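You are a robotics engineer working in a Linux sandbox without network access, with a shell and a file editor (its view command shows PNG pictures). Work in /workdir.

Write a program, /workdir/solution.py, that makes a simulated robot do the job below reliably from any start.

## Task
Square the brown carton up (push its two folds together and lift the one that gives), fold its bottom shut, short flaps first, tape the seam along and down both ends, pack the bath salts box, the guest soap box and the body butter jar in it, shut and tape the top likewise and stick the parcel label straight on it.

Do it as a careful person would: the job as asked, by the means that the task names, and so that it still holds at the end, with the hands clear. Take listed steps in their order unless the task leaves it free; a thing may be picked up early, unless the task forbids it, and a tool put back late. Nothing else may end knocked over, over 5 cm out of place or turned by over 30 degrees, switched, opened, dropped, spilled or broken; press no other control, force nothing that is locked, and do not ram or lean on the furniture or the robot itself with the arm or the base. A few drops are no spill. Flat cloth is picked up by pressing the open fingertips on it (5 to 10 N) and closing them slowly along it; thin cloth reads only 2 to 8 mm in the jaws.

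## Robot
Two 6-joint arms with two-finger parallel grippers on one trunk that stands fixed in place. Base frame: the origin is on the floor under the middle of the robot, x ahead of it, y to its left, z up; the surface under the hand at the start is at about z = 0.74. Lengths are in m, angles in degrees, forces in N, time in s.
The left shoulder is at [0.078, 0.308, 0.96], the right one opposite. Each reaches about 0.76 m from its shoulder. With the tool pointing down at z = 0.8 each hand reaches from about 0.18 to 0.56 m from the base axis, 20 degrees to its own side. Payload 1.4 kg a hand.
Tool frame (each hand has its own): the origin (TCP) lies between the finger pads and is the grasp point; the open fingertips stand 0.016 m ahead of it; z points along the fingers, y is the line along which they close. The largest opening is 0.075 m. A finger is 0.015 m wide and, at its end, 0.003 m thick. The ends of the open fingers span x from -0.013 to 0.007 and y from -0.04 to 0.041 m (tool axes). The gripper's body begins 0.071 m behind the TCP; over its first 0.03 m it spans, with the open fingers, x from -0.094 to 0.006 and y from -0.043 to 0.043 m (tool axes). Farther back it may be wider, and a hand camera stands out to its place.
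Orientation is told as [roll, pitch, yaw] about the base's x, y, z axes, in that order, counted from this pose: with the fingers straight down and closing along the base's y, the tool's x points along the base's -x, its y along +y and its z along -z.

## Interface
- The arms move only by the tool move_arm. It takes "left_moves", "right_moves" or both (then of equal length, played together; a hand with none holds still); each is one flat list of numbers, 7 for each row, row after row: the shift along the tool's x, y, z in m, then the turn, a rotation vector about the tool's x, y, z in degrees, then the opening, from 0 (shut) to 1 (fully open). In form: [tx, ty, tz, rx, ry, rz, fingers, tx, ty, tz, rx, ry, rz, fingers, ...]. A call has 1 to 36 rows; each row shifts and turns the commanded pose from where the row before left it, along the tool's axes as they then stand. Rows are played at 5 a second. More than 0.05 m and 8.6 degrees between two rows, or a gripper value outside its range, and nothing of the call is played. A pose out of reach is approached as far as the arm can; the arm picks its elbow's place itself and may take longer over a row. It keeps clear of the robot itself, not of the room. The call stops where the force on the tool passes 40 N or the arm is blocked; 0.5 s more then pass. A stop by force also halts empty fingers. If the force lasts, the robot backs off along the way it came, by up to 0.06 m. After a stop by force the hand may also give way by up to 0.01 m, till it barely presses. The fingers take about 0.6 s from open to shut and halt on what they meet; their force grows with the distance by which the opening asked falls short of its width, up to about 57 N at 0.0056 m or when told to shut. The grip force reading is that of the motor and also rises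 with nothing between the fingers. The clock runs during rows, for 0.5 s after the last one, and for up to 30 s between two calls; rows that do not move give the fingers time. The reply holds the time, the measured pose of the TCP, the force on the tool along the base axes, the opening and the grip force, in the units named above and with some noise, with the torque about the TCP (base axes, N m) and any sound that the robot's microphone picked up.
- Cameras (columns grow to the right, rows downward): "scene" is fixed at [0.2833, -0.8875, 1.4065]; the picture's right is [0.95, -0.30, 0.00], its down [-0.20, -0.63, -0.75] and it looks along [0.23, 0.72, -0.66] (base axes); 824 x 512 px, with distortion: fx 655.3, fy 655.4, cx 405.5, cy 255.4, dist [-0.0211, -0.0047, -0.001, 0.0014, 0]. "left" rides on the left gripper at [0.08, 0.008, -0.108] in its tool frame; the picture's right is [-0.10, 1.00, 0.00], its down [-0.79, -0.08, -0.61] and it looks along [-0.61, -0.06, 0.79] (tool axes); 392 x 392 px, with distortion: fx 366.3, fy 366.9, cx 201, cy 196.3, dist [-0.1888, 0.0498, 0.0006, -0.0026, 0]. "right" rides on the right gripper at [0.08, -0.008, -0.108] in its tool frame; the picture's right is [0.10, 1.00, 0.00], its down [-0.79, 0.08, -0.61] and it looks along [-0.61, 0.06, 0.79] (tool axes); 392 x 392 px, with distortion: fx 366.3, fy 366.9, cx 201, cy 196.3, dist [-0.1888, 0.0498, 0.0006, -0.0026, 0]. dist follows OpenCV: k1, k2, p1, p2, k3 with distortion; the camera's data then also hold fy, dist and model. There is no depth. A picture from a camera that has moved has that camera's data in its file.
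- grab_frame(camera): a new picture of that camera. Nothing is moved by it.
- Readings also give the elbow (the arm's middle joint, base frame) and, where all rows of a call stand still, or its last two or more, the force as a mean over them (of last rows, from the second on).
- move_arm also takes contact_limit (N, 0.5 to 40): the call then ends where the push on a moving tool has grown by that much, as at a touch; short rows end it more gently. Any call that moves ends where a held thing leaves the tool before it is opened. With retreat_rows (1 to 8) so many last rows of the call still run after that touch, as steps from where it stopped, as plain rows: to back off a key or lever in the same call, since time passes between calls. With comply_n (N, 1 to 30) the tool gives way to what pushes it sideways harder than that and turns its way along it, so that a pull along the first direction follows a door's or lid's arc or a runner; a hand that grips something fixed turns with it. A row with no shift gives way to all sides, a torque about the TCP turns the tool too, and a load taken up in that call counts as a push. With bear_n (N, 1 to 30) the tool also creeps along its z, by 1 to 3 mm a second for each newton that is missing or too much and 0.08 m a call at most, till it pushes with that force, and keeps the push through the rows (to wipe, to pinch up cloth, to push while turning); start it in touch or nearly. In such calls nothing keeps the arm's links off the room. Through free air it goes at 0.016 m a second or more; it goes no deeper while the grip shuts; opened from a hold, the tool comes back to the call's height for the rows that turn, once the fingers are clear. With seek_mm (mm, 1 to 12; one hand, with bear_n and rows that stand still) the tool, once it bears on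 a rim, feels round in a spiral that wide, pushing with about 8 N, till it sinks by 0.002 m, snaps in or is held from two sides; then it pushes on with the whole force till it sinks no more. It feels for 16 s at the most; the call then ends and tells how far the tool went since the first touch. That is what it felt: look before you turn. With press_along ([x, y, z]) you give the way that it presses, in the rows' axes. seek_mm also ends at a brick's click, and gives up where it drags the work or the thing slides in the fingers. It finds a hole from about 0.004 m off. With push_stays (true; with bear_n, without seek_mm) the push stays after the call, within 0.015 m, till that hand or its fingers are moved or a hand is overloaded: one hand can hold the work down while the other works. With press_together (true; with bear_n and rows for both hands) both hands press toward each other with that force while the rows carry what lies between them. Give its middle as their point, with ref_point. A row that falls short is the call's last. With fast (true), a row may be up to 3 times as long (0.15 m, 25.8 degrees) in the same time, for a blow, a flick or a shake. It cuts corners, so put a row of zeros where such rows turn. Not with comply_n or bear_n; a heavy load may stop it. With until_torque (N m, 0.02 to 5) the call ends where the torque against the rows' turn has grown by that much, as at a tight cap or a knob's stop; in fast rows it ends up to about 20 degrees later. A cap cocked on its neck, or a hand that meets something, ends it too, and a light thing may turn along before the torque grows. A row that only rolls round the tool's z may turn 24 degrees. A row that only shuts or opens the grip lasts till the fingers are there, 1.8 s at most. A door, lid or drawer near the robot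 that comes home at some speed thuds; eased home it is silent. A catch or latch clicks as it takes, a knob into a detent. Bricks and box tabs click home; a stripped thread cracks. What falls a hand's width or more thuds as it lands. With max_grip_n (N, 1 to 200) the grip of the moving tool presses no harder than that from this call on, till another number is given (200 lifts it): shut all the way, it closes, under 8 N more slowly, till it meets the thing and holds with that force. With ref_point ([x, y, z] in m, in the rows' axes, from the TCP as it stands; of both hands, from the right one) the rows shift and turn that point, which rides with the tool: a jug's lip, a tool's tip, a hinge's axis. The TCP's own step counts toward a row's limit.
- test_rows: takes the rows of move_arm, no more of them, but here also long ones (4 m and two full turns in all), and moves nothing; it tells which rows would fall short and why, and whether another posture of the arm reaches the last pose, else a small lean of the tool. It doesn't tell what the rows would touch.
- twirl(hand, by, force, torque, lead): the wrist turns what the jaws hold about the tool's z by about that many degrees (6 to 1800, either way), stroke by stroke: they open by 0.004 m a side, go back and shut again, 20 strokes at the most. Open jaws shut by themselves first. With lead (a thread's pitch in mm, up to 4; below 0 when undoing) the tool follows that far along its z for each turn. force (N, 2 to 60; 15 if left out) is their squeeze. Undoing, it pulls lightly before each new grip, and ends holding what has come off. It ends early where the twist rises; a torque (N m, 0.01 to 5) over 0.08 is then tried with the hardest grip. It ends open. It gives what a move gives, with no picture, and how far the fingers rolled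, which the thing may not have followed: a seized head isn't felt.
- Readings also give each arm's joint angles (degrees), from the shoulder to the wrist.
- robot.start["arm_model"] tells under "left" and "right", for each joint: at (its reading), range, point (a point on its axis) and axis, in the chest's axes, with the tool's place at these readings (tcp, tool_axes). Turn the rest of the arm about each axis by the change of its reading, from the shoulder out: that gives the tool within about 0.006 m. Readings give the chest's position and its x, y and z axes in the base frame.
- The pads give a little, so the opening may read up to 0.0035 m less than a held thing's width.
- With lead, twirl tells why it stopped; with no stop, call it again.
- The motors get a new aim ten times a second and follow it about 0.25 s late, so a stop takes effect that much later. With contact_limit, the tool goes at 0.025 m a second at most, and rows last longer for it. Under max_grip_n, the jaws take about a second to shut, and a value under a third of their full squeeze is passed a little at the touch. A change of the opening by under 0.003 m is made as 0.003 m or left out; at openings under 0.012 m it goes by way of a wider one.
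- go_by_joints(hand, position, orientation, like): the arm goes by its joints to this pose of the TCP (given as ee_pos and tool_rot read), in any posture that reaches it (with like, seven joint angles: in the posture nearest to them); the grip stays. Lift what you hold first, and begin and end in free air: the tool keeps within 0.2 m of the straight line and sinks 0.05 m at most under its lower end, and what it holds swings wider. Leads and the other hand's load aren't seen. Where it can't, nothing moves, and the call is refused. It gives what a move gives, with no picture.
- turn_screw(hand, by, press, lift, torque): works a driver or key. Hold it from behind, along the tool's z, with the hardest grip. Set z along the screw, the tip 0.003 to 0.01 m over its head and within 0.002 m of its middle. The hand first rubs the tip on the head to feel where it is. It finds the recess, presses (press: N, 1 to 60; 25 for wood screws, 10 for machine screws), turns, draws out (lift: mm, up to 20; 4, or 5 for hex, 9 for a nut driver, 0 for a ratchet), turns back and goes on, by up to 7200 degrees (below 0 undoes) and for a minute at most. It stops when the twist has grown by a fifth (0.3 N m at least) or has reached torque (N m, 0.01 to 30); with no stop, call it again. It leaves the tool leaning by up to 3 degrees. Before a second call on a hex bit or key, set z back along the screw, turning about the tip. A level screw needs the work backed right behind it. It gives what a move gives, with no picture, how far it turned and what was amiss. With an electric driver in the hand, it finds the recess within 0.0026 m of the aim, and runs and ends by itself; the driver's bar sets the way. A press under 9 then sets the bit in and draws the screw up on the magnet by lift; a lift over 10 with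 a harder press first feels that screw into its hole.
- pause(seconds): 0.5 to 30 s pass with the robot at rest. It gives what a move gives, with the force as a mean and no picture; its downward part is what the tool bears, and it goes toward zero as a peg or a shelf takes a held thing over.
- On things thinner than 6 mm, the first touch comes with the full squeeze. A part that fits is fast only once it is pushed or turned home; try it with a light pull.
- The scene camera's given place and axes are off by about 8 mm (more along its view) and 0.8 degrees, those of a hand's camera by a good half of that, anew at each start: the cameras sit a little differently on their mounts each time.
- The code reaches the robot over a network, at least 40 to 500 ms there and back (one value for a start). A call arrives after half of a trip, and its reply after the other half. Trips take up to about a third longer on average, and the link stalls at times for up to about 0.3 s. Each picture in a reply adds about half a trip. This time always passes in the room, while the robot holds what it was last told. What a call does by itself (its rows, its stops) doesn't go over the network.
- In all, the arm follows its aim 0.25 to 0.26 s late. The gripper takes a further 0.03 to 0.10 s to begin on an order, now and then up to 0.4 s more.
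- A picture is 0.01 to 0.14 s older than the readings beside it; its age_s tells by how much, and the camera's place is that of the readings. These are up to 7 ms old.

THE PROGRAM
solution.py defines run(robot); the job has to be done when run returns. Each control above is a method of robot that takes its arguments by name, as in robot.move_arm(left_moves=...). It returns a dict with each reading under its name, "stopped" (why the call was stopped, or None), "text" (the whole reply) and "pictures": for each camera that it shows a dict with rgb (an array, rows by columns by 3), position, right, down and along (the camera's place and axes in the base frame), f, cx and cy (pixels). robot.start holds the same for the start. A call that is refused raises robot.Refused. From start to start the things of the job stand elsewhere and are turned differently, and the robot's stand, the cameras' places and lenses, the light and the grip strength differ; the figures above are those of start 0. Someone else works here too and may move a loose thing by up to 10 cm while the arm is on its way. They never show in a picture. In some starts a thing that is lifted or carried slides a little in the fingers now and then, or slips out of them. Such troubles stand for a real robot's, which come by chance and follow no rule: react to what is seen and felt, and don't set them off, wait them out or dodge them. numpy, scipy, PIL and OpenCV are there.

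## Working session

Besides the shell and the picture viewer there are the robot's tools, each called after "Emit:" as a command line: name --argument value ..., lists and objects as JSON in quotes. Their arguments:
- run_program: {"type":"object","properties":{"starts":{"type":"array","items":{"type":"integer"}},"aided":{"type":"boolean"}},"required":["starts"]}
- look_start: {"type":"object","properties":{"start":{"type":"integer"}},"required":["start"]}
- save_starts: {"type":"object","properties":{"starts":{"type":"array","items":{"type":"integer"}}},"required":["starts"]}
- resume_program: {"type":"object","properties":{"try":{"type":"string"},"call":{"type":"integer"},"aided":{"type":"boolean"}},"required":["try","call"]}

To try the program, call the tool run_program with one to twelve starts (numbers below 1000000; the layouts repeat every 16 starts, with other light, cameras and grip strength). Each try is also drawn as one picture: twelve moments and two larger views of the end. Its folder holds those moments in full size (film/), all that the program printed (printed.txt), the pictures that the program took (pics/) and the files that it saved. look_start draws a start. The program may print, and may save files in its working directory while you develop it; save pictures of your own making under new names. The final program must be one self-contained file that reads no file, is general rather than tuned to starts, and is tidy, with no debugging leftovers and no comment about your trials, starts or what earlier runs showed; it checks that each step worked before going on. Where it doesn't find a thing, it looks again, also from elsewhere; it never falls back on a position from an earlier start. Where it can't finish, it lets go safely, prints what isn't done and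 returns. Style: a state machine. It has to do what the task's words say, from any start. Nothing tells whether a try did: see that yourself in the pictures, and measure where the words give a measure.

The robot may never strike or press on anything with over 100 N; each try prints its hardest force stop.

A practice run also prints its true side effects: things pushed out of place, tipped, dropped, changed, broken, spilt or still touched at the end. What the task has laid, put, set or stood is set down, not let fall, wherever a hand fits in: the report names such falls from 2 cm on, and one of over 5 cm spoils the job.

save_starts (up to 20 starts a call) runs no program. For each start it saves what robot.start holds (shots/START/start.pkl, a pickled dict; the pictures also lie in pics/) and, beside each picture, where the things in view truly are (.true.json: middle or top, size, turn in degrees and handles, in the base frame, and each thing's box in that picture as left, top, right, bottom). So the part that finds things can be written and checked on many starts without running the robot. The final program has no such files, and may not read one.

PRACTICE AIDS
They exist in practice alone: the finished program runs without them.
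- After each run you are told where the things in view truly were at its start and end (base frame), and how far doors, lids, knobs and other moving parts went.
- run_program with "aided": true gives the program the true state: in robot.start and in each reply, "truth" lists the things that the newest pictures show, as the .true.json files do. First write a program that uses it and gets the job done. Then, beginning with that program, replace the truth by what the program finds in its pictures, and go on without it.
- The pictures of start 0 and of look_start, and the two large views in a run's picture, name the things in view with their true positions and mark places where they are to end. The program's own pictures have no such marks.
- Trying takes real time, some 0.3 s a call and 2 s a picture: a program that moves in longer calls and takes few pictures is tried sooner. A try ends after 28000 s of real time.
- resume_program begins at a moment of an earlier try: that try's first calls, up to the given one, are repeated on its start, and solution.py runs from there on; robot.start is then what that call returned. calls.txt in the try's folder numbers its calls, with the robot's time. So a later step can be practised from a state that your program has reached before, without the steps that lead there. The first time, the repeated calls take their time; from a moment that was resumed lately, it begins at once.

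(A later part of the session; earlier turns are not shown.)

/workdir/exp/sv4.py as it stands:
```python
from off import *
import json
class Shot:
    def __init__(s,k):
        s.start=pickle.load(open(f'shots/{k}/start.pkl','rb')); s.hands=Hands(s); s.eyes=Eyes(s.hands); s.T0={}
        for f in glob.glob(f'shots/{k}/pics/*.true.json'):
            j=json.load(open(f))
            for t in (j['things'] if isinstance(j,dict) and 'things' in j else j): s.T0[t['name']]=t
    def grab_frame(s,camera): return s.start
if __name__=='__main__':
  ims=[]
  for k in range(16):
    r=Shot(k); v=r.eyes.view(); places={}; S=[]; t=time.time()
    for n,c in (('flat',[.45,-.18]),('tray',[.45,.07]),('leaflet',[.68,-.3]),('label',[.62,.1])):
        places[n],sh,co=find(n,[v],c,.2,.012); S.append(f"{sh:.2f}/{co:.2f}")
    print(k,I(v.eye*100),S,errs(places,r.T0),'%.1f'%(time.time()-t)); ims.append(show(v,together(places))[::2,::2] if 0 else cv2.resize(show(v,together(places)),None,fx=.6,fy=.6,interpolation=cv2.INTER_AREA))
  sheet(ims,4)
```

```bash
cd /workdir && cat p/d_vision.py p/f_eyes.py
```

```text
# ---------------------------------------------------------------- fitting shapes to pictures

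COLOURS = {  # hue and its spread, range of saturation, range of value
    'white': (0, 180, 0, 0.17, 0.62, 1),
    'paper': (0, 180, 0, 0.24, 0.45, 1),
    'dark': (0, 180, 0, 1, 0, 0.42),
    'teal': (180, 17, 0.28, 1, 0.2, 1),
    'purple': (274, 24, 0.2, 1, 0.2, 1),
    'pink': (340, 35, 0.14, 1, 0.12, 1),
    'green': (121, 41, 0.09, 0.45, 0.15, 0.85),
    'blue': (218, 20, 0.25, 1, 0.2, 1),
}


class Shape:
    """Edges (pairs of ends), boxes that hide what lies behind them, and (colour, points) on the faces."""

    def __init__(self, edges=(), solids=(), spots=()):
        self.edges, self.solids, self.spots = np.reshape(edges, (-1, 2, 3)), list(solids), list(spots)

    def __add__(self, other):
        return Shape(np.concatenate([self.edges, other.edges]), self.solids + other.solids, self.spots + other.spots)

    def moved(self, p, R):
        return Shape(self.edges @ R.T + p, [Box(p + R @ b.centre, R @ b.axes, b.half) for b in self.solids],
                     [(colour, points @ R.T + p) for colour, points in self.spots])

    def placed(self, x, y, yaw):
        return self.moved(np.array([x, y, 0]), rot(yaw * UP))

    def samples(self, spacing):
        """For points along the edges: which edge, and how far along it."""
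        lengths = np.linalg.norm(self.edges[:, 1] - self.edges[:, 0], axis=1)
        counts = np.ceil(lengths / spacing).astype(int)
        which = np.repeat(np.arange(len(counts)), counts)
        return which, (np.arange(len(which)) - np.repeat(np.cumsum(counts) - counts, counts) + 0.5) / counts[which]

    def points(self, which, shares):
        return self.edges[which, 0] + shares[:, None] * (self.edges[which, 1] - self.edges[which, 0])

    def hides(self, eye, points):
        hidden = np.zeros(len(points), bool)
        for box in self.solids:
            start, rays = (eye - box.centre) @ box.axes, (points - eye) @ box.axes + 1e-9
            crossings = (np.array([-1, 1])[:, None, None] * np.maximum(box.half - 0.0008, 2e-4) - start) / rays
            enters, leaves = crossings.min(0).max(1), crossings.max(0).min(1)
            hidden |= (enters < leaves) & (enters < 0.998) & (leaves > 0)
        return hidden


class View:
    def __init__(self, picture, eye, axes):
        self.picture, self.eye, self.axes = picture, eye, axes
        self.rgb = cv2.GaussianBlur(np.asarray(picture['rgb'], np.float32), (0, 0), 0.7)
        self.tone = np.sqrt(self.rgb + 10)
        self.free = np.zeros(self.rgb.shape[:2], np.uint8)
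        self.free[3:-3, 3:-3] = 1
        self.maps = {}

    def project(self, points, pose=None):
        eye, axes = pose or (self.eye, self.axes)
        local, lens = (points - eye) @ axes, self.picture
        x, y = (local[..., i] / np.maximum(local[..., 2], 1e-3) for i in (0, 1))
        k1, k2, p1, p2 = lens['dist'][:4]
        r2 = np.minimum(x * x + y * y, 1.2)
        k = 1 + k1 * r2 + k2 * r2 * r2
        return np.stack([lens['cx'] + lens['f'] * (x * k + 2 * p1 * x * y + p2 * (r2 + 2 * x * x)),
                         lens['cy'] + lens['fy'] * (y * k + 2 * p2 * x * y + p1 * (r2 + 2 * y * y))], -1)

    def cover(self, points, radius):
        """Leave out the part of the picture that this convex piece of the robot takes up."""
        points = np.concatenate([points + share * (points[:, None] - points) for share in (0, 0.25, 0.5)]).reshape(-1, 3)
        local = (points - self.eye) @ self.axes
        ahead = (local[:, 2] > 0.025) & (np.abs(local[:, :2]).max(1) < 1.3 * local[:, 2])
        if ahead.any():
            ring = np.array([heading(a) for a in range(0, 360, 45)]) @ self.axes.T
            pixels = self.project((points[ahead, None] + radius * ring).reshape(-1, 3))
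            cv2.fillConvexPoly(self.free, cv2.convexHull(pixels.astype(np.int32)), 0)

    def lookup(self, image, pixels):
        columns, rows = (np.clip(pixels[..., i] + 0.5, 0, image.shape[1 - i] - 1).astype(int) for i in (0, 1))
        return image[rows, columns]

    def evidence(self, kind, blur):
        """A colour's map, or for 'edge' one whose complex values hold twice the gradient's angle."""
        if (kind, blur) not in self.maps:
            if kind == 'edge':
                gx, gy = (cv2.Sobel(self.tone, cv2.CV_32F, *order) / 8 for order in ((1, 0), (0, 1)))
                image = np.dstack([(gx * gx - gy * gy).sum(2), 2 * (gx * gy).sum(2)])
                image /= np.linalg.norm(image, axis=2, keepdims=True) + 0.1
                image *= self.free[..., None]
                image = cv2.GaussianBlur(image, (0, 0), blur) - cv2.GaussianBlur(image, (0, 0), 4 * blur)
                image = (image[..., 0] + 1j * image[..., 1]) * math.hypot(1, blur / 1.2)
            else:
                hue, spread, palest, fullest, darkest, lightest = COLOURS[kind]
                h, s, v = cv2.split(cv2.cvtColor(np.minimum(self.rgb / 255, 1), cv2.COLOR_RGB2HSV))
                image = (np.abs(wrap(h - hue)) <= spread) & (palest <= s) & (s <= fullest) & (darkest <= v) & (v <= lightest)
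                image = cv2.GaussianBlur(image.astype(np.float32), (0, 0), blur) - 0.35
            self.maps[kind, blur] = image * self.free
        return self.maps[kind, blur]

    def seen_edges(self, shape, spacing):
        which, shares = shape.samples(spacing)
        keep = ~shape.hides(self.eye, shape.points(which, shares))
        which, shares = which[keep], shares[keep]
        points = shape.points(which, shares)
        along = self.project(shape.points(which, shares + 0.01)) - self.project(points)
        return which, shares, points, along / (np.linalg.norm(along, axis=1, keepdims=True) + 1e-9)

    def score(self, shape, shifts, step):
        """How well the shape fits the picture when moved by each of the shifts."""
        _, _, points, along = self.seen_edges(shape, max(2 * step, 0.008))
        blur = max(1, round(0.5 * step * self.picture['f'] / norm(shape.edges.mean((0, 1)) - self.eye)))
        found = self.lookup(self.evidence('edge', blur), self.project(points + shifts[:, None]))
        total = -(found @ (along[:, 0] - 1j * along[:, 1]) ** 2).real * max(2 * step, 0.008) / 0.01
        for colour, spots in shape.spots:
            spots = spots[~shape.hides(self.eye, spots)]
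            found = self.lookup(self.evidence(colour, blur), self.project(spots + shifts[:, None]))
            total += found.sum(1) * (0.6 if colour in ('white', 'dark') else 2)
        return total

    def colours(self, shape):
        """For each of the shape's spots that shows: whether it has its colour."""
        found = [self.lookup(self.evidence(colour, 1), self.project(spots[~shape.hides(self.eye, spots)]))
                 for colour, spots in shape.spots]
        return [value > 0 for values in found for value in values if value]

    def match(self, shape, reach):
        """The picture's edge next to each visible point of the shape's edges, sought `reach` pixels across it."""
        which, shares, points, along = self.seen_edges(shape, 0.005)
        pixels = self.project(points)
        keep = self.lookup(self.free, pixels) > 0
        which, shares, pixels, along = which[keep], shares[keep], pixels[keep], along[keep]
        across, offsets = along[:, ::-1] * [1, -1], np.arange(-reach - 1.25, reach + 1.3, 0.25)
        if not keep.any():
            return which, shares, pixels, across, np.zeros(0, bool)
        lines = pixels[:, None] + offsets[:, None] * across[:, None]
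        profile = sum(cv2.remap(self.tone, (lines + k * along[:, None]).astype(np.float32), None, cv2.INTER_LINEAR)
                      for k in (-2, 0, 2)) / 3
        slope, offsets = np.linalg.norm(profile[:, 8:] - profile[:, :-8], axis=-1), offsets[5:-5]
        peaks = slope[:, 1:-1] * (slope[:, 1:-1] >= np.maximum(slope[:, 2:], slope[:, :-2]))
        best = (np.sqrt(peaks) * np.exp(-0.5 * (offsets / reach) ** 2)).argmax(1)
        return which, shares, pixels + offsets[best, None] * across, across, peaks[np.arange(len(best)), best] > 0.45


def grid(reach, step, depth=0):
    steps = np.arange(-round(reach / step), round(reach / step) + 1) * step
    return np.array([(x, y, z) for x in steps for y in steps for z in (steps if depth else [0])])


def near(likely, errors):
    return lambda x: (x - likely) / errors


def adjust(model, x, prior, matches, tolerances):
    """Change x so that the edges of model(x) = (shape, views' poses) fall on their matches and prior(x) stays small."""
    def misses(x):
        shape, poses = model(x)
        return np.concatenate([((view.project(shape.points(which, shares), pose) - pixels) * across)[strong].sum(1)
                               for (view, (which, shares, pixels, across, strong)), pose in zip(matches, poses)]
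                              + [prior(x)])

    trust = np.concatenate([np.full(m[4].sum(), 30 / max(m[4].sum(), 60)) for _, m in matches])
    miss, change = misses(x), np.zeros(len(x))
    slopes = np.column_stack([(misses(x + step) - miss) / 1e-5 for step in 1e-5 * np.eye(len(x))])
    for tolerance in tolerances:
        weights = np.ones(len(miss))
        weights[:len(trust)] = trust / (1 + ((miss + slopes @ change)[:len(trust)] / tolerance) ** 2)
        change = -np.linalg.solve(slopes.T * weights @ slopes, slopes.T * weights @ miss)
    return x + change


def refine(model, x, prior, views, reaches=(5, 3, 2, 2)):
    """Match and adjust in turn. Gives x and the share of the edges that fit."""
    for reach in (*reaches, 0):
        shape, poses = model(x)
        for view, pose in zip(views, poses):
            view.eye, view.axes = pose
        matches = [(view, view.match(shape, reach or 1.5)) for view in views]
        if reach:
            x = adjust(model, x, prior, matches, [reach, reach / 2, reach / 3, reach / 3])
    strong = np.concatenate([match[4] for _, match in matches])
    return x, strong.sum() / max(len(strong), 0.3 * len(shape.samples(0.005)[0]))


def search(make, views, centre, reach, others, step):
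    """Places (x, y and one of `others`) of the shape make(place) round the centre, with their scores, best first."""
    shifts, found = grid(reach, step), []
    for other in others:
        shape = make(np.array([*centre[:2], *other], float))
        scores = sum(view.score(shape, shifts, step) for view in views)
        for _ in range(3):
            best = scores.argmax()
            found.append((scores[best], np.array([*(centre[:2] + shifts[best, :2]), *other], float)))
            scores[np.linalg.norm(shifts - shifts[best], axis=1) < 3.5 * step] = -np.inf
    return sorted(found, key=lambda pair: -pair[0])


def locate(make, views, centre, reach, others, errors, step=0.008, extra=Shape()):
    """The best place of a shape, and the share of its edges and of its colours that the pictures show there."""
    poses, results = [(view.eye, view.axes) for view in views], []
    for _, place in search(lambda x: make(x) + extra, views, centre, reach, others, step)[:4]:
        place, share = refine(lambda x: (make(x) + extra, poses), place, near(place, errors), views)
        results.append((sum(view.score(make(place) + extra, np.zeros((1, 3)), 0.003)[0] for view in views), place, share))
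    _, place, share = max(results, key=lambda result: result[0])
    colours = [right for view in views for right in view.colours(make(place))]
    return place, share, np.mean(colours) if colours else float(not make(place).spots)


# ---------------------------------------------------------------- looking

USUAL_POSTURES = np.array([(20.0, 20, 85, 70, 90, 0), (45.0, 45, 70, 45, 90, 0), (-10.0, 30, 90, 55, 90, 0)])


def picture_pose(picture):
    left, _, right = np.linalg.svd(np.column_stack([picture[key] for key in ('right', 'down', 'along')]))
    return np.array(picture['position'], float), left @ right


class Eyes:
    def __init__(self, hands):
        self.hands, self.random = hands, np.random.default_rng(0)
        self.scene = self.given = picture_pose(hands.robot.start['pictures']['scene'])
        self.mounts, self.errors = {}, np.zeros(2 * ARM_ERRORS + 6)
        for arm in (hands.left, hands.right):
            (eye, axes), (p, R) = picture_pose(hands.robot.start['pictures'][arm.name]), arm.reading
            self.mounts[arm] = (R.T @ (eye - p), R.T @ axes)

    def camera(self, arm, p, R):
        return p + R @ self.mounts[arm][0], R @ self.mounts[arm][1]

    def view(self, arm=None):
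        """A new picture from this arm's camera, or from the scene camera."""
        name = arm.name if arm else 'scene'
        picture = self.hands.robot.grab_frame(camera=name)['pictures'][name]
        view = View(picture, *(self.camera(arm, arm.p, arm.R) if arm else self.scene))
        view.arm, view.joints = arm, arm and arm.joints
        for each in (self.hands.left, self.hands.right):
            parts = arm_parts(each.side, each.p, each.R, each.width / 0.075)
            for points, radius in parts[:3] if each is arm else parts:
                view.cover(points, radius + (0 if each is arm else 0.008))
        return view

    def viewpoints(self, arm, target, boxes, distances=(0.33, 0.5), lowest=45):
        """Rows of joint angles at which the arm is clear and its camera has the target above the fingertips."""
        count = 6000
        turns = self.random.uniform((0, 0, 0), (360, 90 - lowest, 360), (count, 3))
        axes = Rotation.from_euler('ZYZ', turns, degrees=True).as_matrix() @ DOWN
        eyes = target - axes @ unit([0, -0.1, 1]) * self.random.uniform(*distances, (count, 1))
        R = axes @ self.mounts[arm][1].T
        joints = inverse(arm.side, eyes - R @ self.mounts[arm][0], R)
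        joints = joints[slack(joints).min(1) > 9][:400]
        return joints[clearance(arm.side, joints, arm.shape(1.0), boxes, self.hands.other(arm).balls()).min(1) > 0.035]

    def go_to(self, arm, joints, boxes):
        places, axes, _ = forward(arm.side, joints)
        self.hands.travel(arm, [(places[0], axes[0], 1.0)], boxes)
        arm.idle = True

    def look(self, target, boxes, arms, spread=(0.1, 0.12, 0.05), **options):
        """Pictures from the scene camera and from these hands, which go where they hide little of the target."""
        points, eyes = target + grid(1, 1, depth=True) * spread, [self.scene[0]]
        for arm in arms:
            rows = self.viewpoints(arm, target, boxes, **options)
            if not len(rows):
                continue
            cost = np.linalg.norm((rows - arm.joints) * JOINT_WEIGHTS, axis=1) + 4 * np.maximum(rows[:, 0] - 25, 0)
            cost += 400 * sum(shadow(arm.side, rows, eye, points) for eye in eyes)
            other = self.hands.other(arm)
            if len(eyes) > 1 or len(arms) == 1:
                cost += [400 * shadow(other.side, other.joints, self.camera(arm, p, R)[0], points)[0]
                         for p, R in zip(*forward(arm.side, rows)[:2])]
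            self.go_to(arm, rows[cost.argmin()], boxes)
            eyes.append(self.camera(arm, arm.p, arm.R)[0])
        self.hands.wait(0.5)
        return [self.view(arm) for arm in (None, *arms)]

    def views_round(self, arm, targets, boxes, **options):
        """One picture of each target, from postures that differ as much as they can."""
        chosen, views = [], []
        for target in targets:
            rows = self.viewpoints(arm, target, boxes, **options)
            if len(rows):
                gaps = [np.linalg.norm((rows - other) * JOINT_WEIGHTS, axis=1) for other in chosen or [arm.joints]]
                chosen.append(rows[np.min(gaps, 0).argmax() if chosen else gaps[0].argmin()])
        while chosen:
            joints = chosen.pop(np.linalg.norm((chosen - arm.joints) * JOINT_WEIGHTS, axis=1).argmin())
            self.go_to(arm, joints, boxes)
            self.hands.wait(0.5)
            views.append(self.view(arm))
        return views

    def fit_mount(self, arm, views):
        """Place the camera on its hand by the fingers, which alone stay sharp in the mean of its pictures."""
        mean = View(dict(views[0].picture, rgb=np.mean([view.picture['rgb'] for view in views], 0)), *self.mounts[arm])
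        shifts = grid(0.016, 0.002, depth=True)
        eye = mean.eye - shifts[mean.score(fingers_shape(), shifts, 0.002).argmax()]
        eye, share = refine(lambda x: (fingers_shape(), [(x, mean.axes)]), eye, near(eye, 0.005), [mean])
        if share > 0.7:
            self.mounts[arm] = (eye, mean.axes)

    def calibrate(self, views, places, rough=False):
        """Fit the arms' errors, the scene camera and the things' places together, so that all pictures agree."""
        arms, names, given = (self.hands.left, self.hands.right), list(places), self.given

        def split(x):
            errors, scene, things = np.split(x, [2 * ARM_ERRORS, 2 * ARM_ERRORS + 6])
            return (dict(zip(arms, errors.reshape(2, -1))), (given[0] + 0.008 * scene[:3], given[1] @ rot(0.7 * scene[3:])),
                    dict(zip(names, things.reshape(-1, 3))))

        def model(x):
            errors, scene, things = split(x)
            return together(things), [self.camera(view.arm, *calibrated(view.arm.side, view.joints, errors[view.arm]))
                                      if view.arm else scene for view in views]

        def prior(x):
            """All errors are small, and those at the fingertips are some millimetres."""
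            tips = [calibrated(arm.side, joints, errors)[0] - forward(arm.side, joints)[0][0]
                    for arm, errors in split(x)[0].items() for joints in USUAL_POSTURES]
            return np.concatenate([x[:len(self.errors)], np.ravel(tips) / 0.008, stay(x[len(self.errors):])])

        x = np.concatenate([self.errors, *places.values()])
        stay = near(x[len(self.errors):], np.tile([0.03, 0.03, 8], len(names)))
        for view, pose in zip(views, model(x)[1]):
            view.eye, view.axes = pose
        if rough:
            matches = [(view, view.match(together({name: line_up(name, places[name], view) for name in names}), 6))
                       for view in views]
            for _ in range(2):
                x = adjust(model, x, prior, matches, [30, 15, 8, 4, 3, 3])
        x, share = refine(model, x, prior, views, (6, 4, 3) if rough else (5, 3, 2, 2))
        errors, self.scene, things = split(x)
        self.errors = x[:len(self.errors)]
        for arm in arms:
            arm.correct(errors[arm])
        places.update(things)
        return share


def together(places):
    return sum((SHAPES[name].placed(*place) for name, place in places.items()), Shape())


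def line_up(name, place, view):
    """Where a thing shows in a picture whose camera is not calibrated yet; out of the way if it hardly shows."""
    shape = SHAPES[name].placed(*place)
    if view.lookup(view.free, view.project(shape.edges[:, 0])).mean() < 0.3:
        return place + [0, 5, 0]
    return search(lambda x: SHAPES[name].placed(*x), [view], place, 0.066, place[2] + np.arange(-9, 10, 3)[:, None], 0.006)[0][1]


def showing(views, place, least=0.5):
    """The views that show the table round this place, the clearest first."""
    points = np.array([*place[:2], TABLE + 0.02]) + grid(0.1, 0.05)
    shares = {view: view.lookup(view.free, view.project(points)).mean() for view in views}
    return sorted((view for view in views if shares[view] > least), key=lambda view: -shares[view])


def find(name, views, centre, reach, step=0.008):
    yaws = {'jar': [0], 'label': range(-50, 51, 10), 'leaflet': range(-30, 31, 5), 'gun': range(-90, 91, 8),
            'flat': range(-135, -44, 3)}.get(name, range(0, 180, 10))
    return locate(lambda x: SHAPES[name].placed(*x), views, centre, reach, [[yaw] for yaw in yaws], (0.01, 0.01, 10), step)
```

```bash
cd /workdir && cat mont.py; cat last.sh; ls runs/082_start5/pics | head -80; cat exp/flip.py | head -80
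```

```text
#!/usr/bin/env python3
"""mont.py out cols scale files... : montage with labels"""
import sys,os
from PIL import Image,ImageDraw
out,cols,sc=sys.argv[1],int(sys.argv[2]),float(sys.argv[3]); fs=sys.argv[4:]
ims=[Image.open(f).convert('RGB') for f in fs]
H=int(max(i.height for i in ims)*sc)
ims=[i.resize((int(i.width*H/i.height),H),Image.LANCZOS) for i in ims]
rows=[list(range(k,min(k+cols,len(ims)))) for k in range(0,len(ims),cols)]
W=max(sum(ims[k].width for k in r) for r in rows)
M=Image.new('RGB',(W,H*len(rows)))
for y,r in enumerate(rows):
    x=0
    for k in r:
        M.paste(ims[k],(x,y*H)); d=ImageDraw.Draw(M); d.rectangle((x,y*H,x+90,y*H+12),fill='black'); d.text((x+2,y*H),os.path.basename(fs[k])[:-4],fill='yellow'); x+=ims[k].width
M.save(out)
#!/bin/bash
# last.sh cam cols scale [sed-range]
cd /workdir; d=$(ls -d runs/* | tail -1); cat $d/log.txt | sed -e "s/\['stops so far[^]]*\]//" -e 's/  */ /g' | cut -c1-${W:-220}; tail -5 $d/printed.txt | cut -c1-200
[ -n "$1" ] && ./mont.py v/a.png $2 $3 $(ls $d/pics/*$1.png | sed -n "${4:-2,\$p}")
000_left.json
000_left.png
000_right.json
000_right.png
000_scene.json
000_scene.png
005_scene.json
005_scene.png
006_right.json
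006_right.png
007_left.json
007_left.png
010_right.json
010_right.png
014_right.json
014_right.png
017_right.json
017_right.png
021_right.json
021_right.png
024_right.json
024_right.png
028_right.json
028_right.png
031_right.json
031_right.png
036_right.json
036_right.png
040_right.json
040_right.png
044_right.json
044_right.png
048_right.json
048_right.png
051_right.json
051_right.png
056_right.json
056_right.png
060_right.json
060_right.png
063_left.json
063_left.png
067_left.json
067_left.png
070_left.json
070_left.png
074_left.json
074_left.png
079_left.json
079_left.png
083_left.json
083_left.png
086_left.json
086_left.png
090_left.json
090_left.png
093_left.json
093_left.png
098_left.json
098_left.png
121_scene.json
121_scene.png
122_right.json
122_right.png
123_left.json
123_left.png
125_scene.json
125_scene.png
128_scene.json
128_scene.png
130_scene.json
130_scene.png
132_scene.json
132_scene.png
134_scene.json
134_scene.png
137_scene.json
137_scene.png
139_scene.json
139_scene.png
def max_pitch(P,u,v,want):
    p=want
    while p>0 and margin('right',P,aim(v*cosd(p)-Z*sind(p),x=u))<3: p-=1
    return p
def turn_pinch(b,flap='back bottom',xc=0.46,yc=-0.27):
    T=b.truth; t=T[f'brown carton {flap} flap']; v=unit((np.array(t['pivot'])-t['centre'])*[1,1,0]); u=np.cross(v,Z)
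    H=np.array(t['pivot']); p0=14
    d=v*cosd(p0)-Z*sind(p0); R=aim(d,x=u); P=H-0.062*v+0.004*Z
    while margin('right',P-0.05*v,R)<2: p0+=1; d=v*cosd(p0)-Z*sind(p0); R=aim(d,x=u)
    print('p0',p0)
    b.go(R=[(b.R.cp+0.03*Z-0.05*v,None,0.8)],quiet=True)
    b.go(R=by_joints(b.R,P-0.06*v+0.08*Z,R)+[(P-0.05*v,R)]); b.grab('right')
    b.go(R=(P,),step=0.015); b.grab('right')
    b.go(R=[(None,None,0)]*2); print(b.R.gf); b.look()
    b.mark('pinched')
    F0=H+0.186*v; F0[2]=0.74; v1=np.array([1.,0,0]); u1=np.array([0,-1.,0]); F1=np.array([xc-0.085,yc,0.74])
    for tilt in (15,30,45,58,68,78,90):
        k=min(1,tilt/58); vv=unit(v+(v1-v)*k); uu=np.cross(vv,Z); F=F0+(F1-F0)*k
        ax=vv*cosd(tilt)-Z*sind(tilt); n=vv*sind(tilt)+Z*cosd(tilt)
        lead=max(0,min(25,100-tilt)); 
        for _ in range(3):
            P=F-0.186*ax+0.17*n-0.062*(vv*cosd(tilt+lead)-Z*sind(tilt+lead))
            lead=max_pitch(P,uu,vv,tilt+max(0,min(25,100-tilt)))-tilt
        b.go(R=(P,aim(vv*cosd(tilt+lead)-Z*sind(tilt+lead),x=uu)),step=0.02); b.look(); print('    ',tilt,lead,b.R.tq,I(np.array(b.truth['brown carton back wall']['centre'])*1000))
    b.mark('stood')
    b.go(R=[(None,None,0.5)]*2); b.go(R=(b.R.cp+0.05*Z-0.03*v1,rot(15*u1)@b.R.cR)); b.look()
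    b.mark('free')
```

```bash
cd /workdir && d=runs/082_start5/pics; ./mont.py v/a.png 3 0.6 $d/121_scene.png $d/128_scene.png $d/130_scene.png $d/132_scene.png $d/134_scene.png $d/137_scene.png $d/139_scene.png $d/141_scene.png $d/143_scene.png
```

```text
Traceback (most recent call last):
  File "/workdir/./mont.py", line 6, in <module>
    ims=[Image.open(f).convert('RGB') for f in fs]
         ~~~~~~~~~~^^^
FileNotFoundError: [Errno 2] No such file or directory: 'runs/082_start5/pics/143_scene.png'
```

View /workdir/v/a.png

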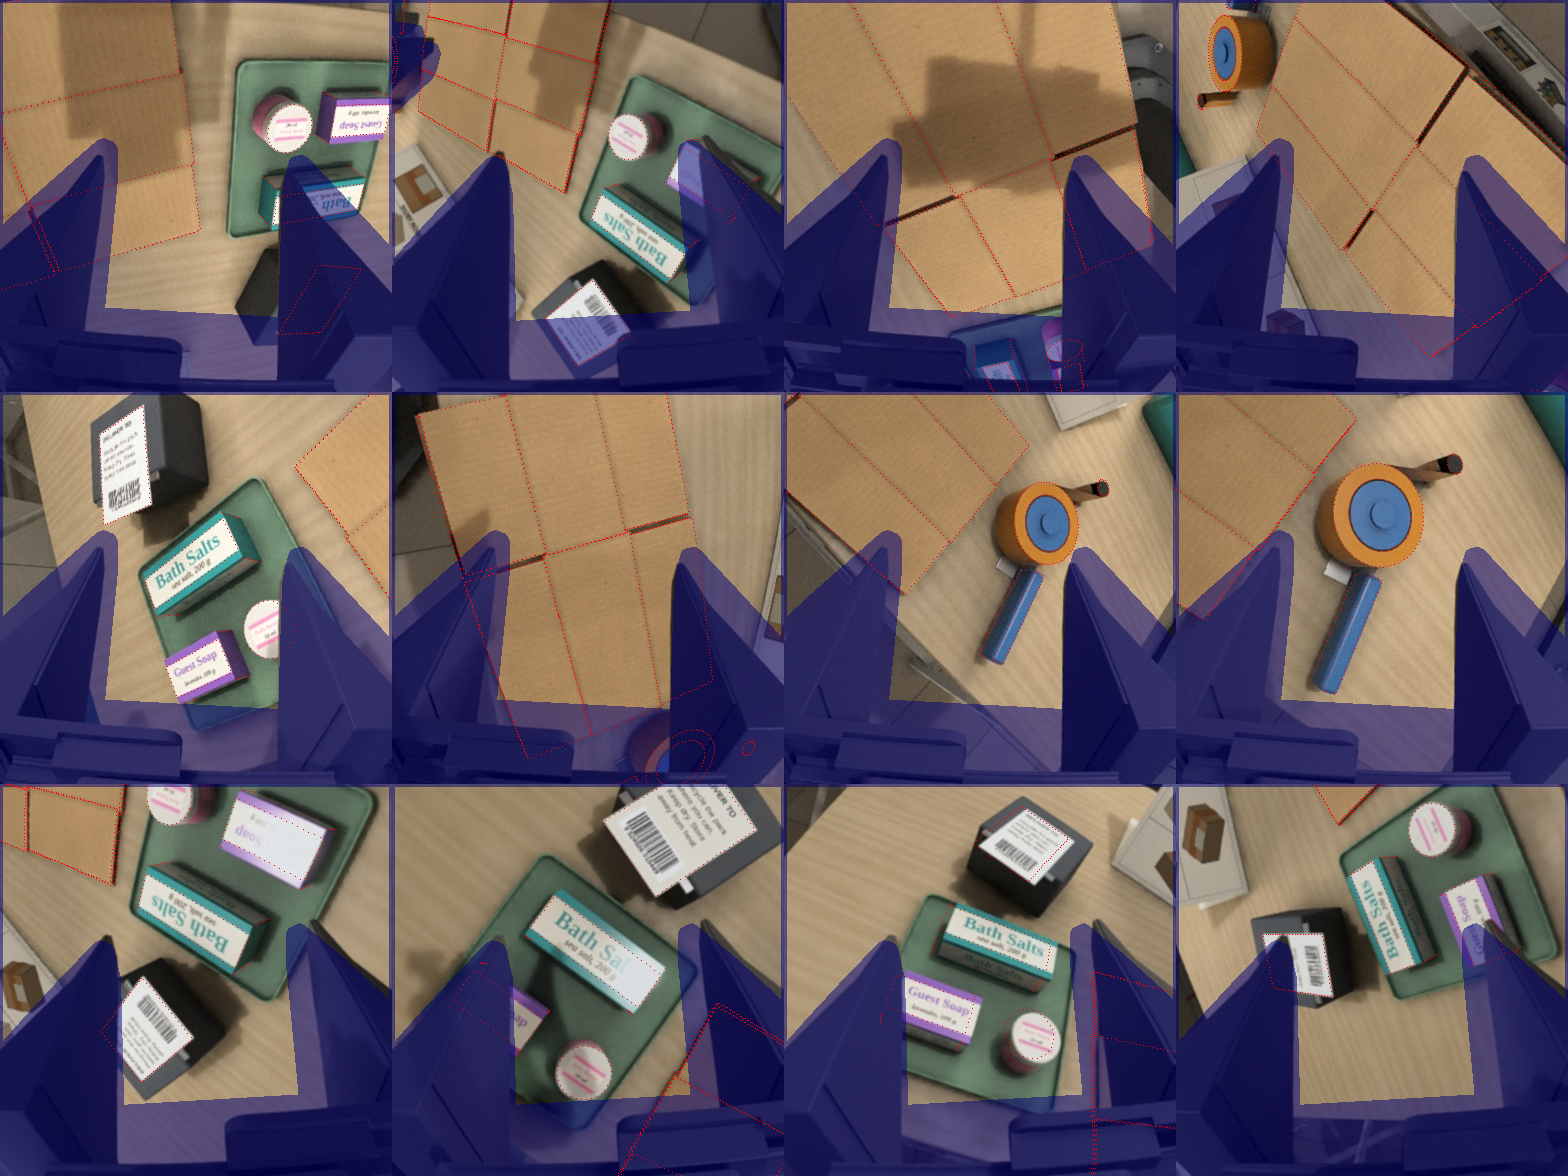

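```bash
cd /workdir && d=runs/082_start5/pics; ls $d/*scene.png | tail -n +3 | tr '\n' ' '; ./mont.py v/a.png 3 0.6 $(ls $d/*scene.png | sed -n '3,11p')
```

```text
runs/082_start5/pics/121_scene.png runs/082_start5/pics/125_scene.png runs/082_start5/pics/128_scene.png runs/082_start5/pics/130_scene.png runs/082_start5/pics/132_scene.png runs/082_start5/pics/134_scene.png runs/082_start5/pics/137_scene.png runs/082_start5/pics/139_scene.png runs/082_start5/pics/141_scene.png runs/082_start5/pics/144_scene.png runs/082_start5/pics/146_scene.png runs/082_start5/pics/148_scene.png runs/082_start5/pics/152_scene.png runs/082_start5/pics/154_scene.png runs/082_start5/pics/157_scene.png runs/082_start5/pics/159_scene.png runs/082_start5/pics/160_scene.png 
```

View /workdir/v/a.png

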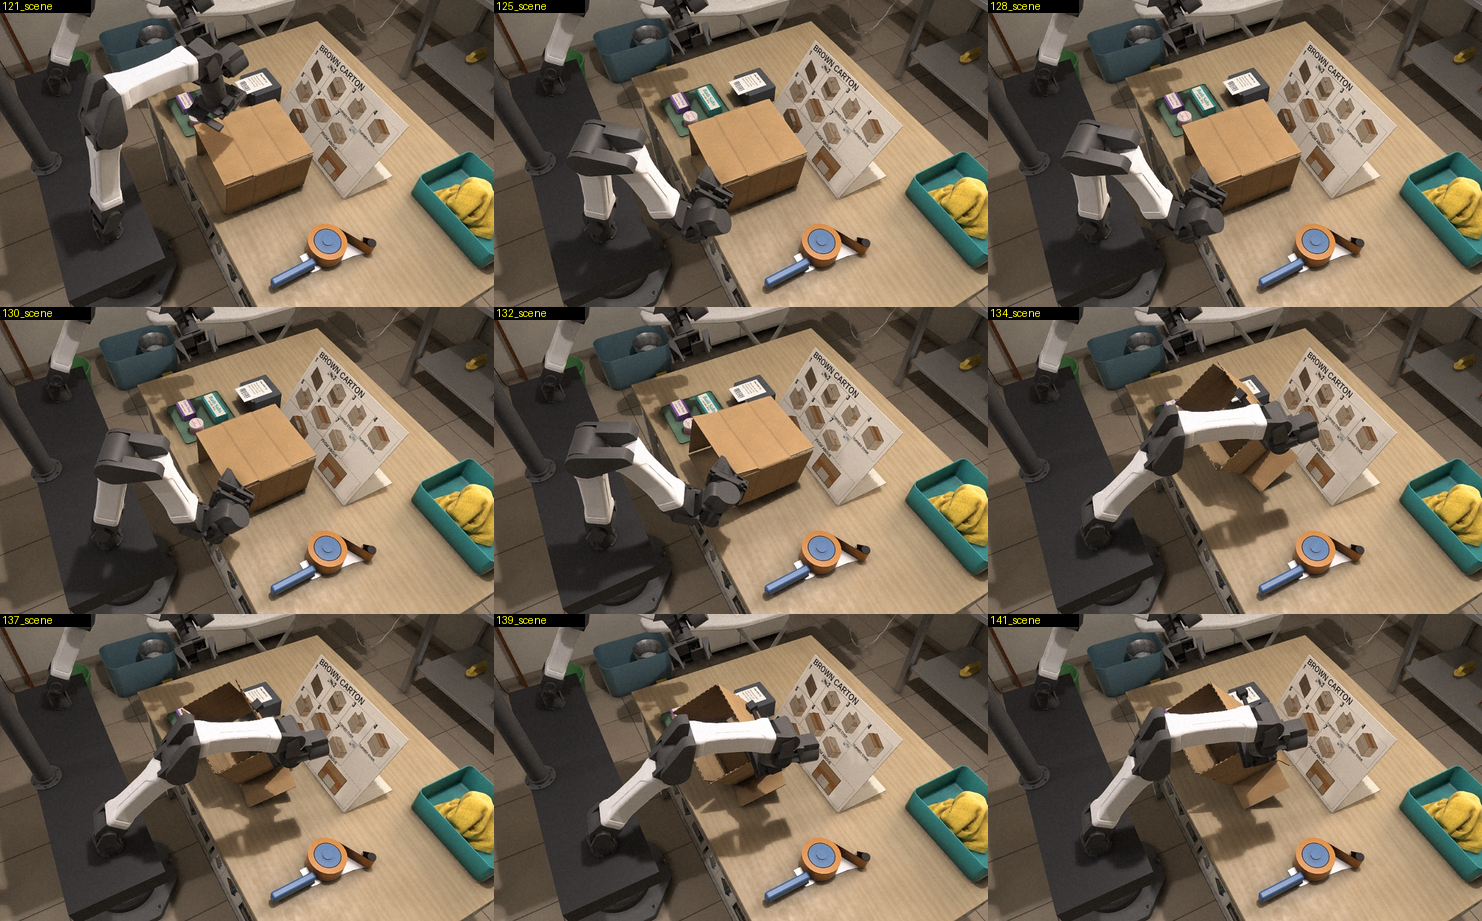

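```bash
cd /workdir && cat p/b_kinematics.py | sed -n 1,140p; cat exp/plan.py
```

```text
# ---------------------------------------------------------------- the arms' shape and reach

LEFT, RIGHT = 1, -1
UPPER_ARM, FOREARM, FOREARM_BEND, WRIST = 0.264, 0.2522, 13.76, 0.074
TCP_FROM_WRIST = np.array([0.044, 0.0, 0.1663])
JOINT_LOW = np.array([-90.0, -25, 30, -88, 2, -118])
JOINT_HIGH = np.array([100.0, 118, 155, 88, 178, 118])
JOINT_WEIGHTS = np.array([2, 2, 1.5, 1, 1, 0.6])
JOINT_STIFFNESS = np.array([300, 350, 250, 15, 14.5, 15])
TIP = np.array([0.0, 0.0, 0.016])
PLATFORM = Box([0, 0, 0.8], 0, [0.18, 0.44, 0.095])
FINGER = np.array([(0.006, 0.0205, -0.045), (0.006, 0.0068, -0.0127), (0.005, 0.0025, 0.016), (0.004, 0, 0.016),
                   (-0.009, 0, 0.014), (-0.042, 0, -0.035)])
FOREARM_BALLS = 6
ARM_ERRORS = 27


def arm_base(side):
    return np.array([0.06, 0.3 * side, 0.96])


def inverse(side, p, R):
    """The six joint angles for a tool pose, or for many; beyond reach they run past their limits."""
    w, x, z = (p - R @ TCP_FROM_WRIST - arm_base(side)).T, R[..., 0].T, R[..., 2].T
    azimuth = np.arctan2(w[1], w[0])
    c, s = np.cos(azimuth), np.sin(azimuth)
    pitch, swing = np.arctan2(c * z[0] + s * z[1], z[2]) % math.tau, np.arcsin(np.clip(c * z[1] - s * z[0], -1, 1))
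    r, h = np.hypot(w[0], w[1]) - 0.02 - WRIST * np.sin(pitch), w[2] - WRIST * np.cos(pitch)
    stretch = (r * r + h * h - UPPER_ARM ** 2 - FOREARM ** 2) / (2 * UPPER_ARM * FOREARM)
    bend = np.arccos(np.clip(stretch, -1, 0.995))
    shoulder = np.arctan2(r, h) - np.arctan2(FOREARM * np.sin(bend), UPPER_ARM + FOREARM * np.cos(bend))
    out, lateral = c * x[0] + s * x[1], c * x[1] - s * x[0]
    roll = np.arctan2(np.cos(swing) * lateral - np.sin(swing) * (out * np.sin(pitch) + x[2] * np.cos(pitch)),
                      out * np.cos(pitch) - x[2] * np.sin(pitch))
    joints = [-side * azimuth, shoulder, bend - 3.5 * np.maximum(stretch - 0.995, 0), pitch - bend - shoulder,
              side * swing, -side * roll]
    return np.degrees(joints).T + [0, 0, FOREARM_BEND, -FOREARM_BEND, 90, 0]


def forward(side, joints):
    """Tool places, tool axes, and elbow, wrist pitch, wrist yaw and wrist motor places for rows of joint angles."""
    q = np.radians(np.atleast_2d(joints)).T[..., None]
    azimuth, pitch, swing, roll = -side * q[0], q[1] + q[2] + q[3], side * (q[4] - math.pi / 2), -side * q[5]
    out = np.hstack([np.cos(azimuth), np.sin(azimuth), 0 * azimuth])
    lateral = np.hstack([-np.sin(azimuth), np.cos(azimuth), 0 * azimuth])

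    def link(a):
        return out * np.sin(a) + UP * np.cos(a)

    elbow = arm_base(side) + 0.02 * out + UPPER_ARM * link(q[1])
    wrist = elbow + FOREARM * link(q[1] + q[2] - math.radians(FOREARM_BEND))
    along, behind = link(pitch), link(pitch + math.pi / 2)
    z = np.cos(swing) * along + np.sin(swing) * lateral
    y0 = np.cos(swing) * lateral - np.sin(swing) * along
    R = np.stack([np.cos(roll) * behind + np.sin(roll) * y0, np.cos(roll) * y0 - np.sin(roll) * behind, z], -1)
    yaw_axis = wrist + WRIST * along
    return yaw_axis + R @ TCP_FROM_WRIST, R, (elbow, wrist, yaw_axis, yaw_axis - 0.058 * behind)


def bending(side, joints):
    """How the joints may stand off their readings: one row of angles for each unknown of the calibration."""
    p, R, (_, wrist, yaw_axis, motor) = forward(side, joints)
    hand = p[0] + R[0] @ [-0.035, 0, -0.11]
    out = heading(-side * joints[0])
    levers = [0, (wrist[0] - arm_base(side)) @ out / 0.3, 0, (hand - wrist[0]) @ out / 0.12,
              side * unit(yaw_axis[0] - motor[0]) @ cross(hand - yaw_axis[0], UP) / 0.08, 0]
    angles = np.radians(joints - (JOINT_LOW + JOINT_HIGH) / 2)
    return np.vstack([2 * np.eye(6), 0.6 * np.diag(np.sin(angles)), 0.6 * np.diag(np.cos(angles)),
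                      0.6 * np.diag(levers)[[1, 3, 4]]])


def calibrated(side, joints, errors):
    """The tool's true pose at these joint readings; the last six errors shift and turn the tool itself."""
    p, R, _ = forward(side, joints + errors[:-6] @ bending(side, joints))
    return p[0] + R[0] @ (0.005 * errors[-6:-3]), R[0] @ rot(0.4 * errors[-3:])


def slack(joints):
    return np.minimum(joints - JOINT_LOW, JOINT_HIGH - joints)


def hand_balls(opening, tips=True):
    """Rows of (x, y, z, radius) in tool axes that outline the hand."""
    gap = 0.0375 * opening
    slices = ((0.016, 0.003, -0.008), (-0.005, 0.010, -0.027), (-0.03, 0.019, -0.05), (-0.055, 0.028, -0.07))
    balls = [(x, s * (gap + thick), z, 0) for z, thick, back in slices[0 if tips else 2:]
             for s in (-1, 1) for x in (0.006, back)]
    balls += [(-0.094, s * (gap + 0.012), -0.056, 0) for s in (-1, 1)]
    balls += [(x, y, z, 0) for x in (0.006, -0.044, -0.094) for y in (-0.045, 0, 0.045) for z in (-0.06, -0.09)]
    balls += [(-0.044, 0, -0.12, 0.032), (-0.044, 0, -0.16, 0.032)]
    balls += [(0.025, 0, -0.12, 0.005), (0.055, 0, -0.12, 0.005), (0.093, 0, -0.124, 0.02)]
    return np.array(balls)


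def arm_parts(side, p, R, opening):
    """The arm as convex pieces: (points, radius) each."""
    elbow, wrist, yaw_axis, motor = (place[0] for place in forward(side, inverse(side, p, R))[2])
    finger = np.vstack([FINGER, (0.006, 0, -0.07), (0.006, 0.03, -0.07), (-0.07, 0, -0.07), (-0.07, 0.03, -0.07)])
    finger = finger + [0, 0.0375 * opening, 0]
    slab = np.array([(x, y, z) for x in (-0.094, 0.006) for y in (-0.05, 0.05) for z in (-0.062, -0.09)])
    hand = [(finger, 0.003), (finger * [1, -1, 1], 0.003), (slab, 0.002), ([(-0.044, 0, -0.11), (-0.044, 0, -0.17)], 0.04),
            ([(0, 0, -0.12), (0.093, 0, -0.124)], 0.022)]
    limbs = [([wrist, yaw_axis, motor], 0.05), ([elbow, wrist], 0.05), ([arm_base(side), elbow], 0.055)]
    return [(p + np.array(points) @ R.T, radius) for points, radius in hand] + [(np.array(a), r) for a, r in limbs]


def arm_balls(side, joints, hand):
    """Centres and radii of balls along the forearm, the wrist and the hand, for rows of joint angles."""
    p, R, (elbow, wrist, yaw_axis, motor) = forward(side, joints)
    shares = np.linspace(0, 1, FOREARM_BALLS)[:, None]
    limbs = [elbow[:, None] + shares * (wrist - elbow)[:, None], np.stack([(wrist + yaw_axis) / 2, yaw_axis, motor], 1)]
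    centres = np.concatenate(limbs + [p[:, None] + hand[:, :3] @ R.transpose(0, 2, 1)], 1)
    return centres, np.concatenate([[0.035] * FOREARM_BALLS, [0.04, 0.04, 0.035], hand[:, 3]])


def arm_gap(ours, other):
    """Each of our balls' distance from the other arm's, less the room that the robot keeps between its arms."""
    (centres, radii), theirs = ours, other[0][0]
    squared = (centres ** 2).sum(-1)[..., None] + (theirs ** 2).sum(-1) - 2 * centres @ theirs.T
    forearm = (np.arange(len(radii)) < FOREARM_BALLS)[:, None] | (np.arange(len(theirs)) < FOREARM_BALLS)
    return (np.sqrt(np.maximum(squared, 0)) - other[1] - np.where(forearm, 0.045, 0.015)).min(-1) - radii


def clearance(side, joints, hand, boxes, other=None):
    """Each ball's distance from the table, the boxes and the other arm's balls."""
    centres, radii = arm_balls(side, joints, hand)
    d = np.min([centres[..., 2] - TABLE] + [box.distance(centres) for box in (PLATFORM, *boxes)], 0) - radii
    return d if other is None else np.minimum(d, arm_gap((centres, radii), other))


def shadow(side, joints, eye, points):
    """For rows of joint angles: the share of the points that the arm hides from the eye."""
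    centres, _ = arm_balls(side, joints, np.array([(-0.044, 0, -0.14, 0), (-0.044, 0, -0.07, 0), (0, 0, -0.03, 0)]))
    rays = (points - eye) / np.linalg.norm(points - eye, axis=1, keepdims=True)
    along = np.clip((centres - eye) @ rays.T, 0, np.linalg.norm(points - eye, axis=1))
    return (((centres - eye) ** 2).sum(-1)[..., None] - along ** 2 < 0.06 ** 2).any(1).mean(1)


def plan_route(side, start, goal, hand, boxes, other):
    """Joint way points from start to goal that keep clear, and by how much they fail to."""
"""offline feasibility of the stages on all layouts: plan.py stage[,stage] [layouts]"""
from sv4 import *
import lib1
GUN={6:(.448,-.587,-7),9:(.467,-.641,17),13:(.536,-.665,-24),4:(.459,-.489,-1),14:(.541,-.62,0)}
LEAF={0:(725,-257,2),1:(740,-300,10),2:(725,-182,-14),3:(674,-252,0),4:(714,-206,6),5:(726,-240,0),6:(671,-212,-5),7:(636,-242,0),8:(750,-266,-5),9:(708,-350,-14),10:(674,-176,6),11:(730,-215,-10),12:(676,-323,5),13:(755,-390,8),14:(728,-285,0),15:(729,-287,0)}
class Fake:
    class Refused(Exception): pass
    def __init__(s,k):
        s.start=pickle.load(open(f'shots/{k}/start.pkl','rb')); s.t=0; s.bad=[]
        s.P={h:[np.array(s.start[h+'_ee_pos']),axes_from_reading(s.start[h+'_tool_rot'])] for h in('left','right')}; s.w={'left':.075,'right':.075}; s.n=0
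    def r(s):
        r=dict(s.start,text='',time=s.t,stopped=None)
        for h,(p,R) in s.P.items(): r[h+'_ee_pos']=p; r[h+'_tool_rot']=Rotation.from_matrix(R@DOWN).as_euler('xyz',degrees=True); r[h+'_gripper_width']=s.w[h]
        return r
    def move_arm(s,left_moves=None,right_moves=None,**k):
        s.n+=1; worst={}
        for i in range(int(len(left_moves or right_moves)//7*(.3 if 'contact_limit' in k else 1))):
            for h,m,sd in(('left',left_moves,1),('right',right_moves,-1)):
                if m: row=np.array(m[7*i:7*i+7]); p,R=s.P[h]; s.P[h]=[p+R@row[:3],R@rot(row[3:6])]; s.w[h]=max(row[6]*.075,s.held if hasattr(s,'held') else 0)
            J={sd:inverse(sd,*s.P[h]) for h,sd in(('left',1),('right',-1))}
            for h,sd in(('left',1),('right',-1)):
                for key,val in ((f'slack{slack(J[sd]).argmin()}',slack(J[sd]).min()-1),('room',1000*clearance(sd,J[sd],hand_balls(s.w[h]/.075,False),s.bench.boxes('carton','gun') if s.bench.homes else []).min()-3)): worst[h[0]+key]=min(worst.get(h[0]+key,0),val)
            worst['arms']=min(worst.get('arms',0),1000*clearance(1,J[1],hand_balls(s.w['left']/.075,False),[],arm_balls(-1,J[-1],hand_balls(s.w['right']/.075))).min()+5)
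        s.bad+=[f'#{s.n}{k}{v:.0f}' for k,v in worst.items() if v<-.5]; s.t+=len(left_moves or right_moves)/35+0.8; return dict(s.r(),stopped='touch' if 'contact_limit' in k else None)
    def grab_frame(s,camera): return s.r()
    def pause(s,seconds): s.t+=seconds; return s.r()
def setup(k):
    T=Shot(k).T0; rb=Fake(k); job=Job(rb); b=rb.bench=job.bench
    tray=true_place('tray',T) if TN['tray'] in T else np.array([*{0:(.49,.06),8:(.5,.1)}[k],-90.]); g=GUN.get(k,(tray[0]+.04,tray[1]-.66,0))
    OFF={'salts':(0,.05),'soap':(-.042,-.045),'jar':(.055,-.045)}; b.places={n:true_place(n,T) if TN[n] in T else tray+rot(tray[2]*UP)@[*OFF[n],0] for n in('salts','soap','jar','label')}; b.places.update(tray=tray,leaflet=np.array(LEAF[k])*[.001,.001,1],gun=np.array([*(np.array([*g[:2],0])+rot(g[2]*UP)@[-.0885,-.017,0])[:2],g[2]]))
    b.homes=dict(b.places); b.carton=Carton(*true_place('flat',T),skew=FLAT_SKEW,lying=True); return rb,job,b
def look(b): b.eyes.look(b.carton.rim if not b.carton.lying else b.carton.middle,b.boxes(),(b.hands.right,b.hands.left))
def up(b,room,flaps,lower=0,skew=90,yaw=-90): b.carton=Carton(*b.work_place(room),yaw,skew,flaps,lower)
def prep(b,name,lower):
    c=b.carton
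    if name=='stand_up': b.carton=Carton(*(c.place+.045*c.u)[:2],c.yaw,80,lying=True)
    if name=='crease_short_flaps': up(b,.155,(0,0,0,0),lower,80)
    if name=='trap_short_flaps': up(b,.155,(0,60,0,60),lower)
    if name=='close_long_flaps': up(b,.155,(0,84,24,84),lower)
if __name__=='__main__':
  for name in sys.argv[1].split(','):
    print(name); name,_,lower=name.partition(':')
    for k in map(int,sys.argv[2:]) if sys.argv[2:] else range(16):
        rb,job,b=setup(k); out=[]; lib1.log=lambda *a:out.append(' '.join(map(str,a))); prep(b,name,int(lower or 0)); t=time.time(); look(b); rb.bad=[]; rb.n=0
        try: getattr(lib1,name)(b)
        except Trouble as e: out.append(f'TROUBLE#{rb.n} {e}')
        if rb.bad or out: print(' ',k,*rb.bad,*out,'%.0fs'%(time.time()-t))
```

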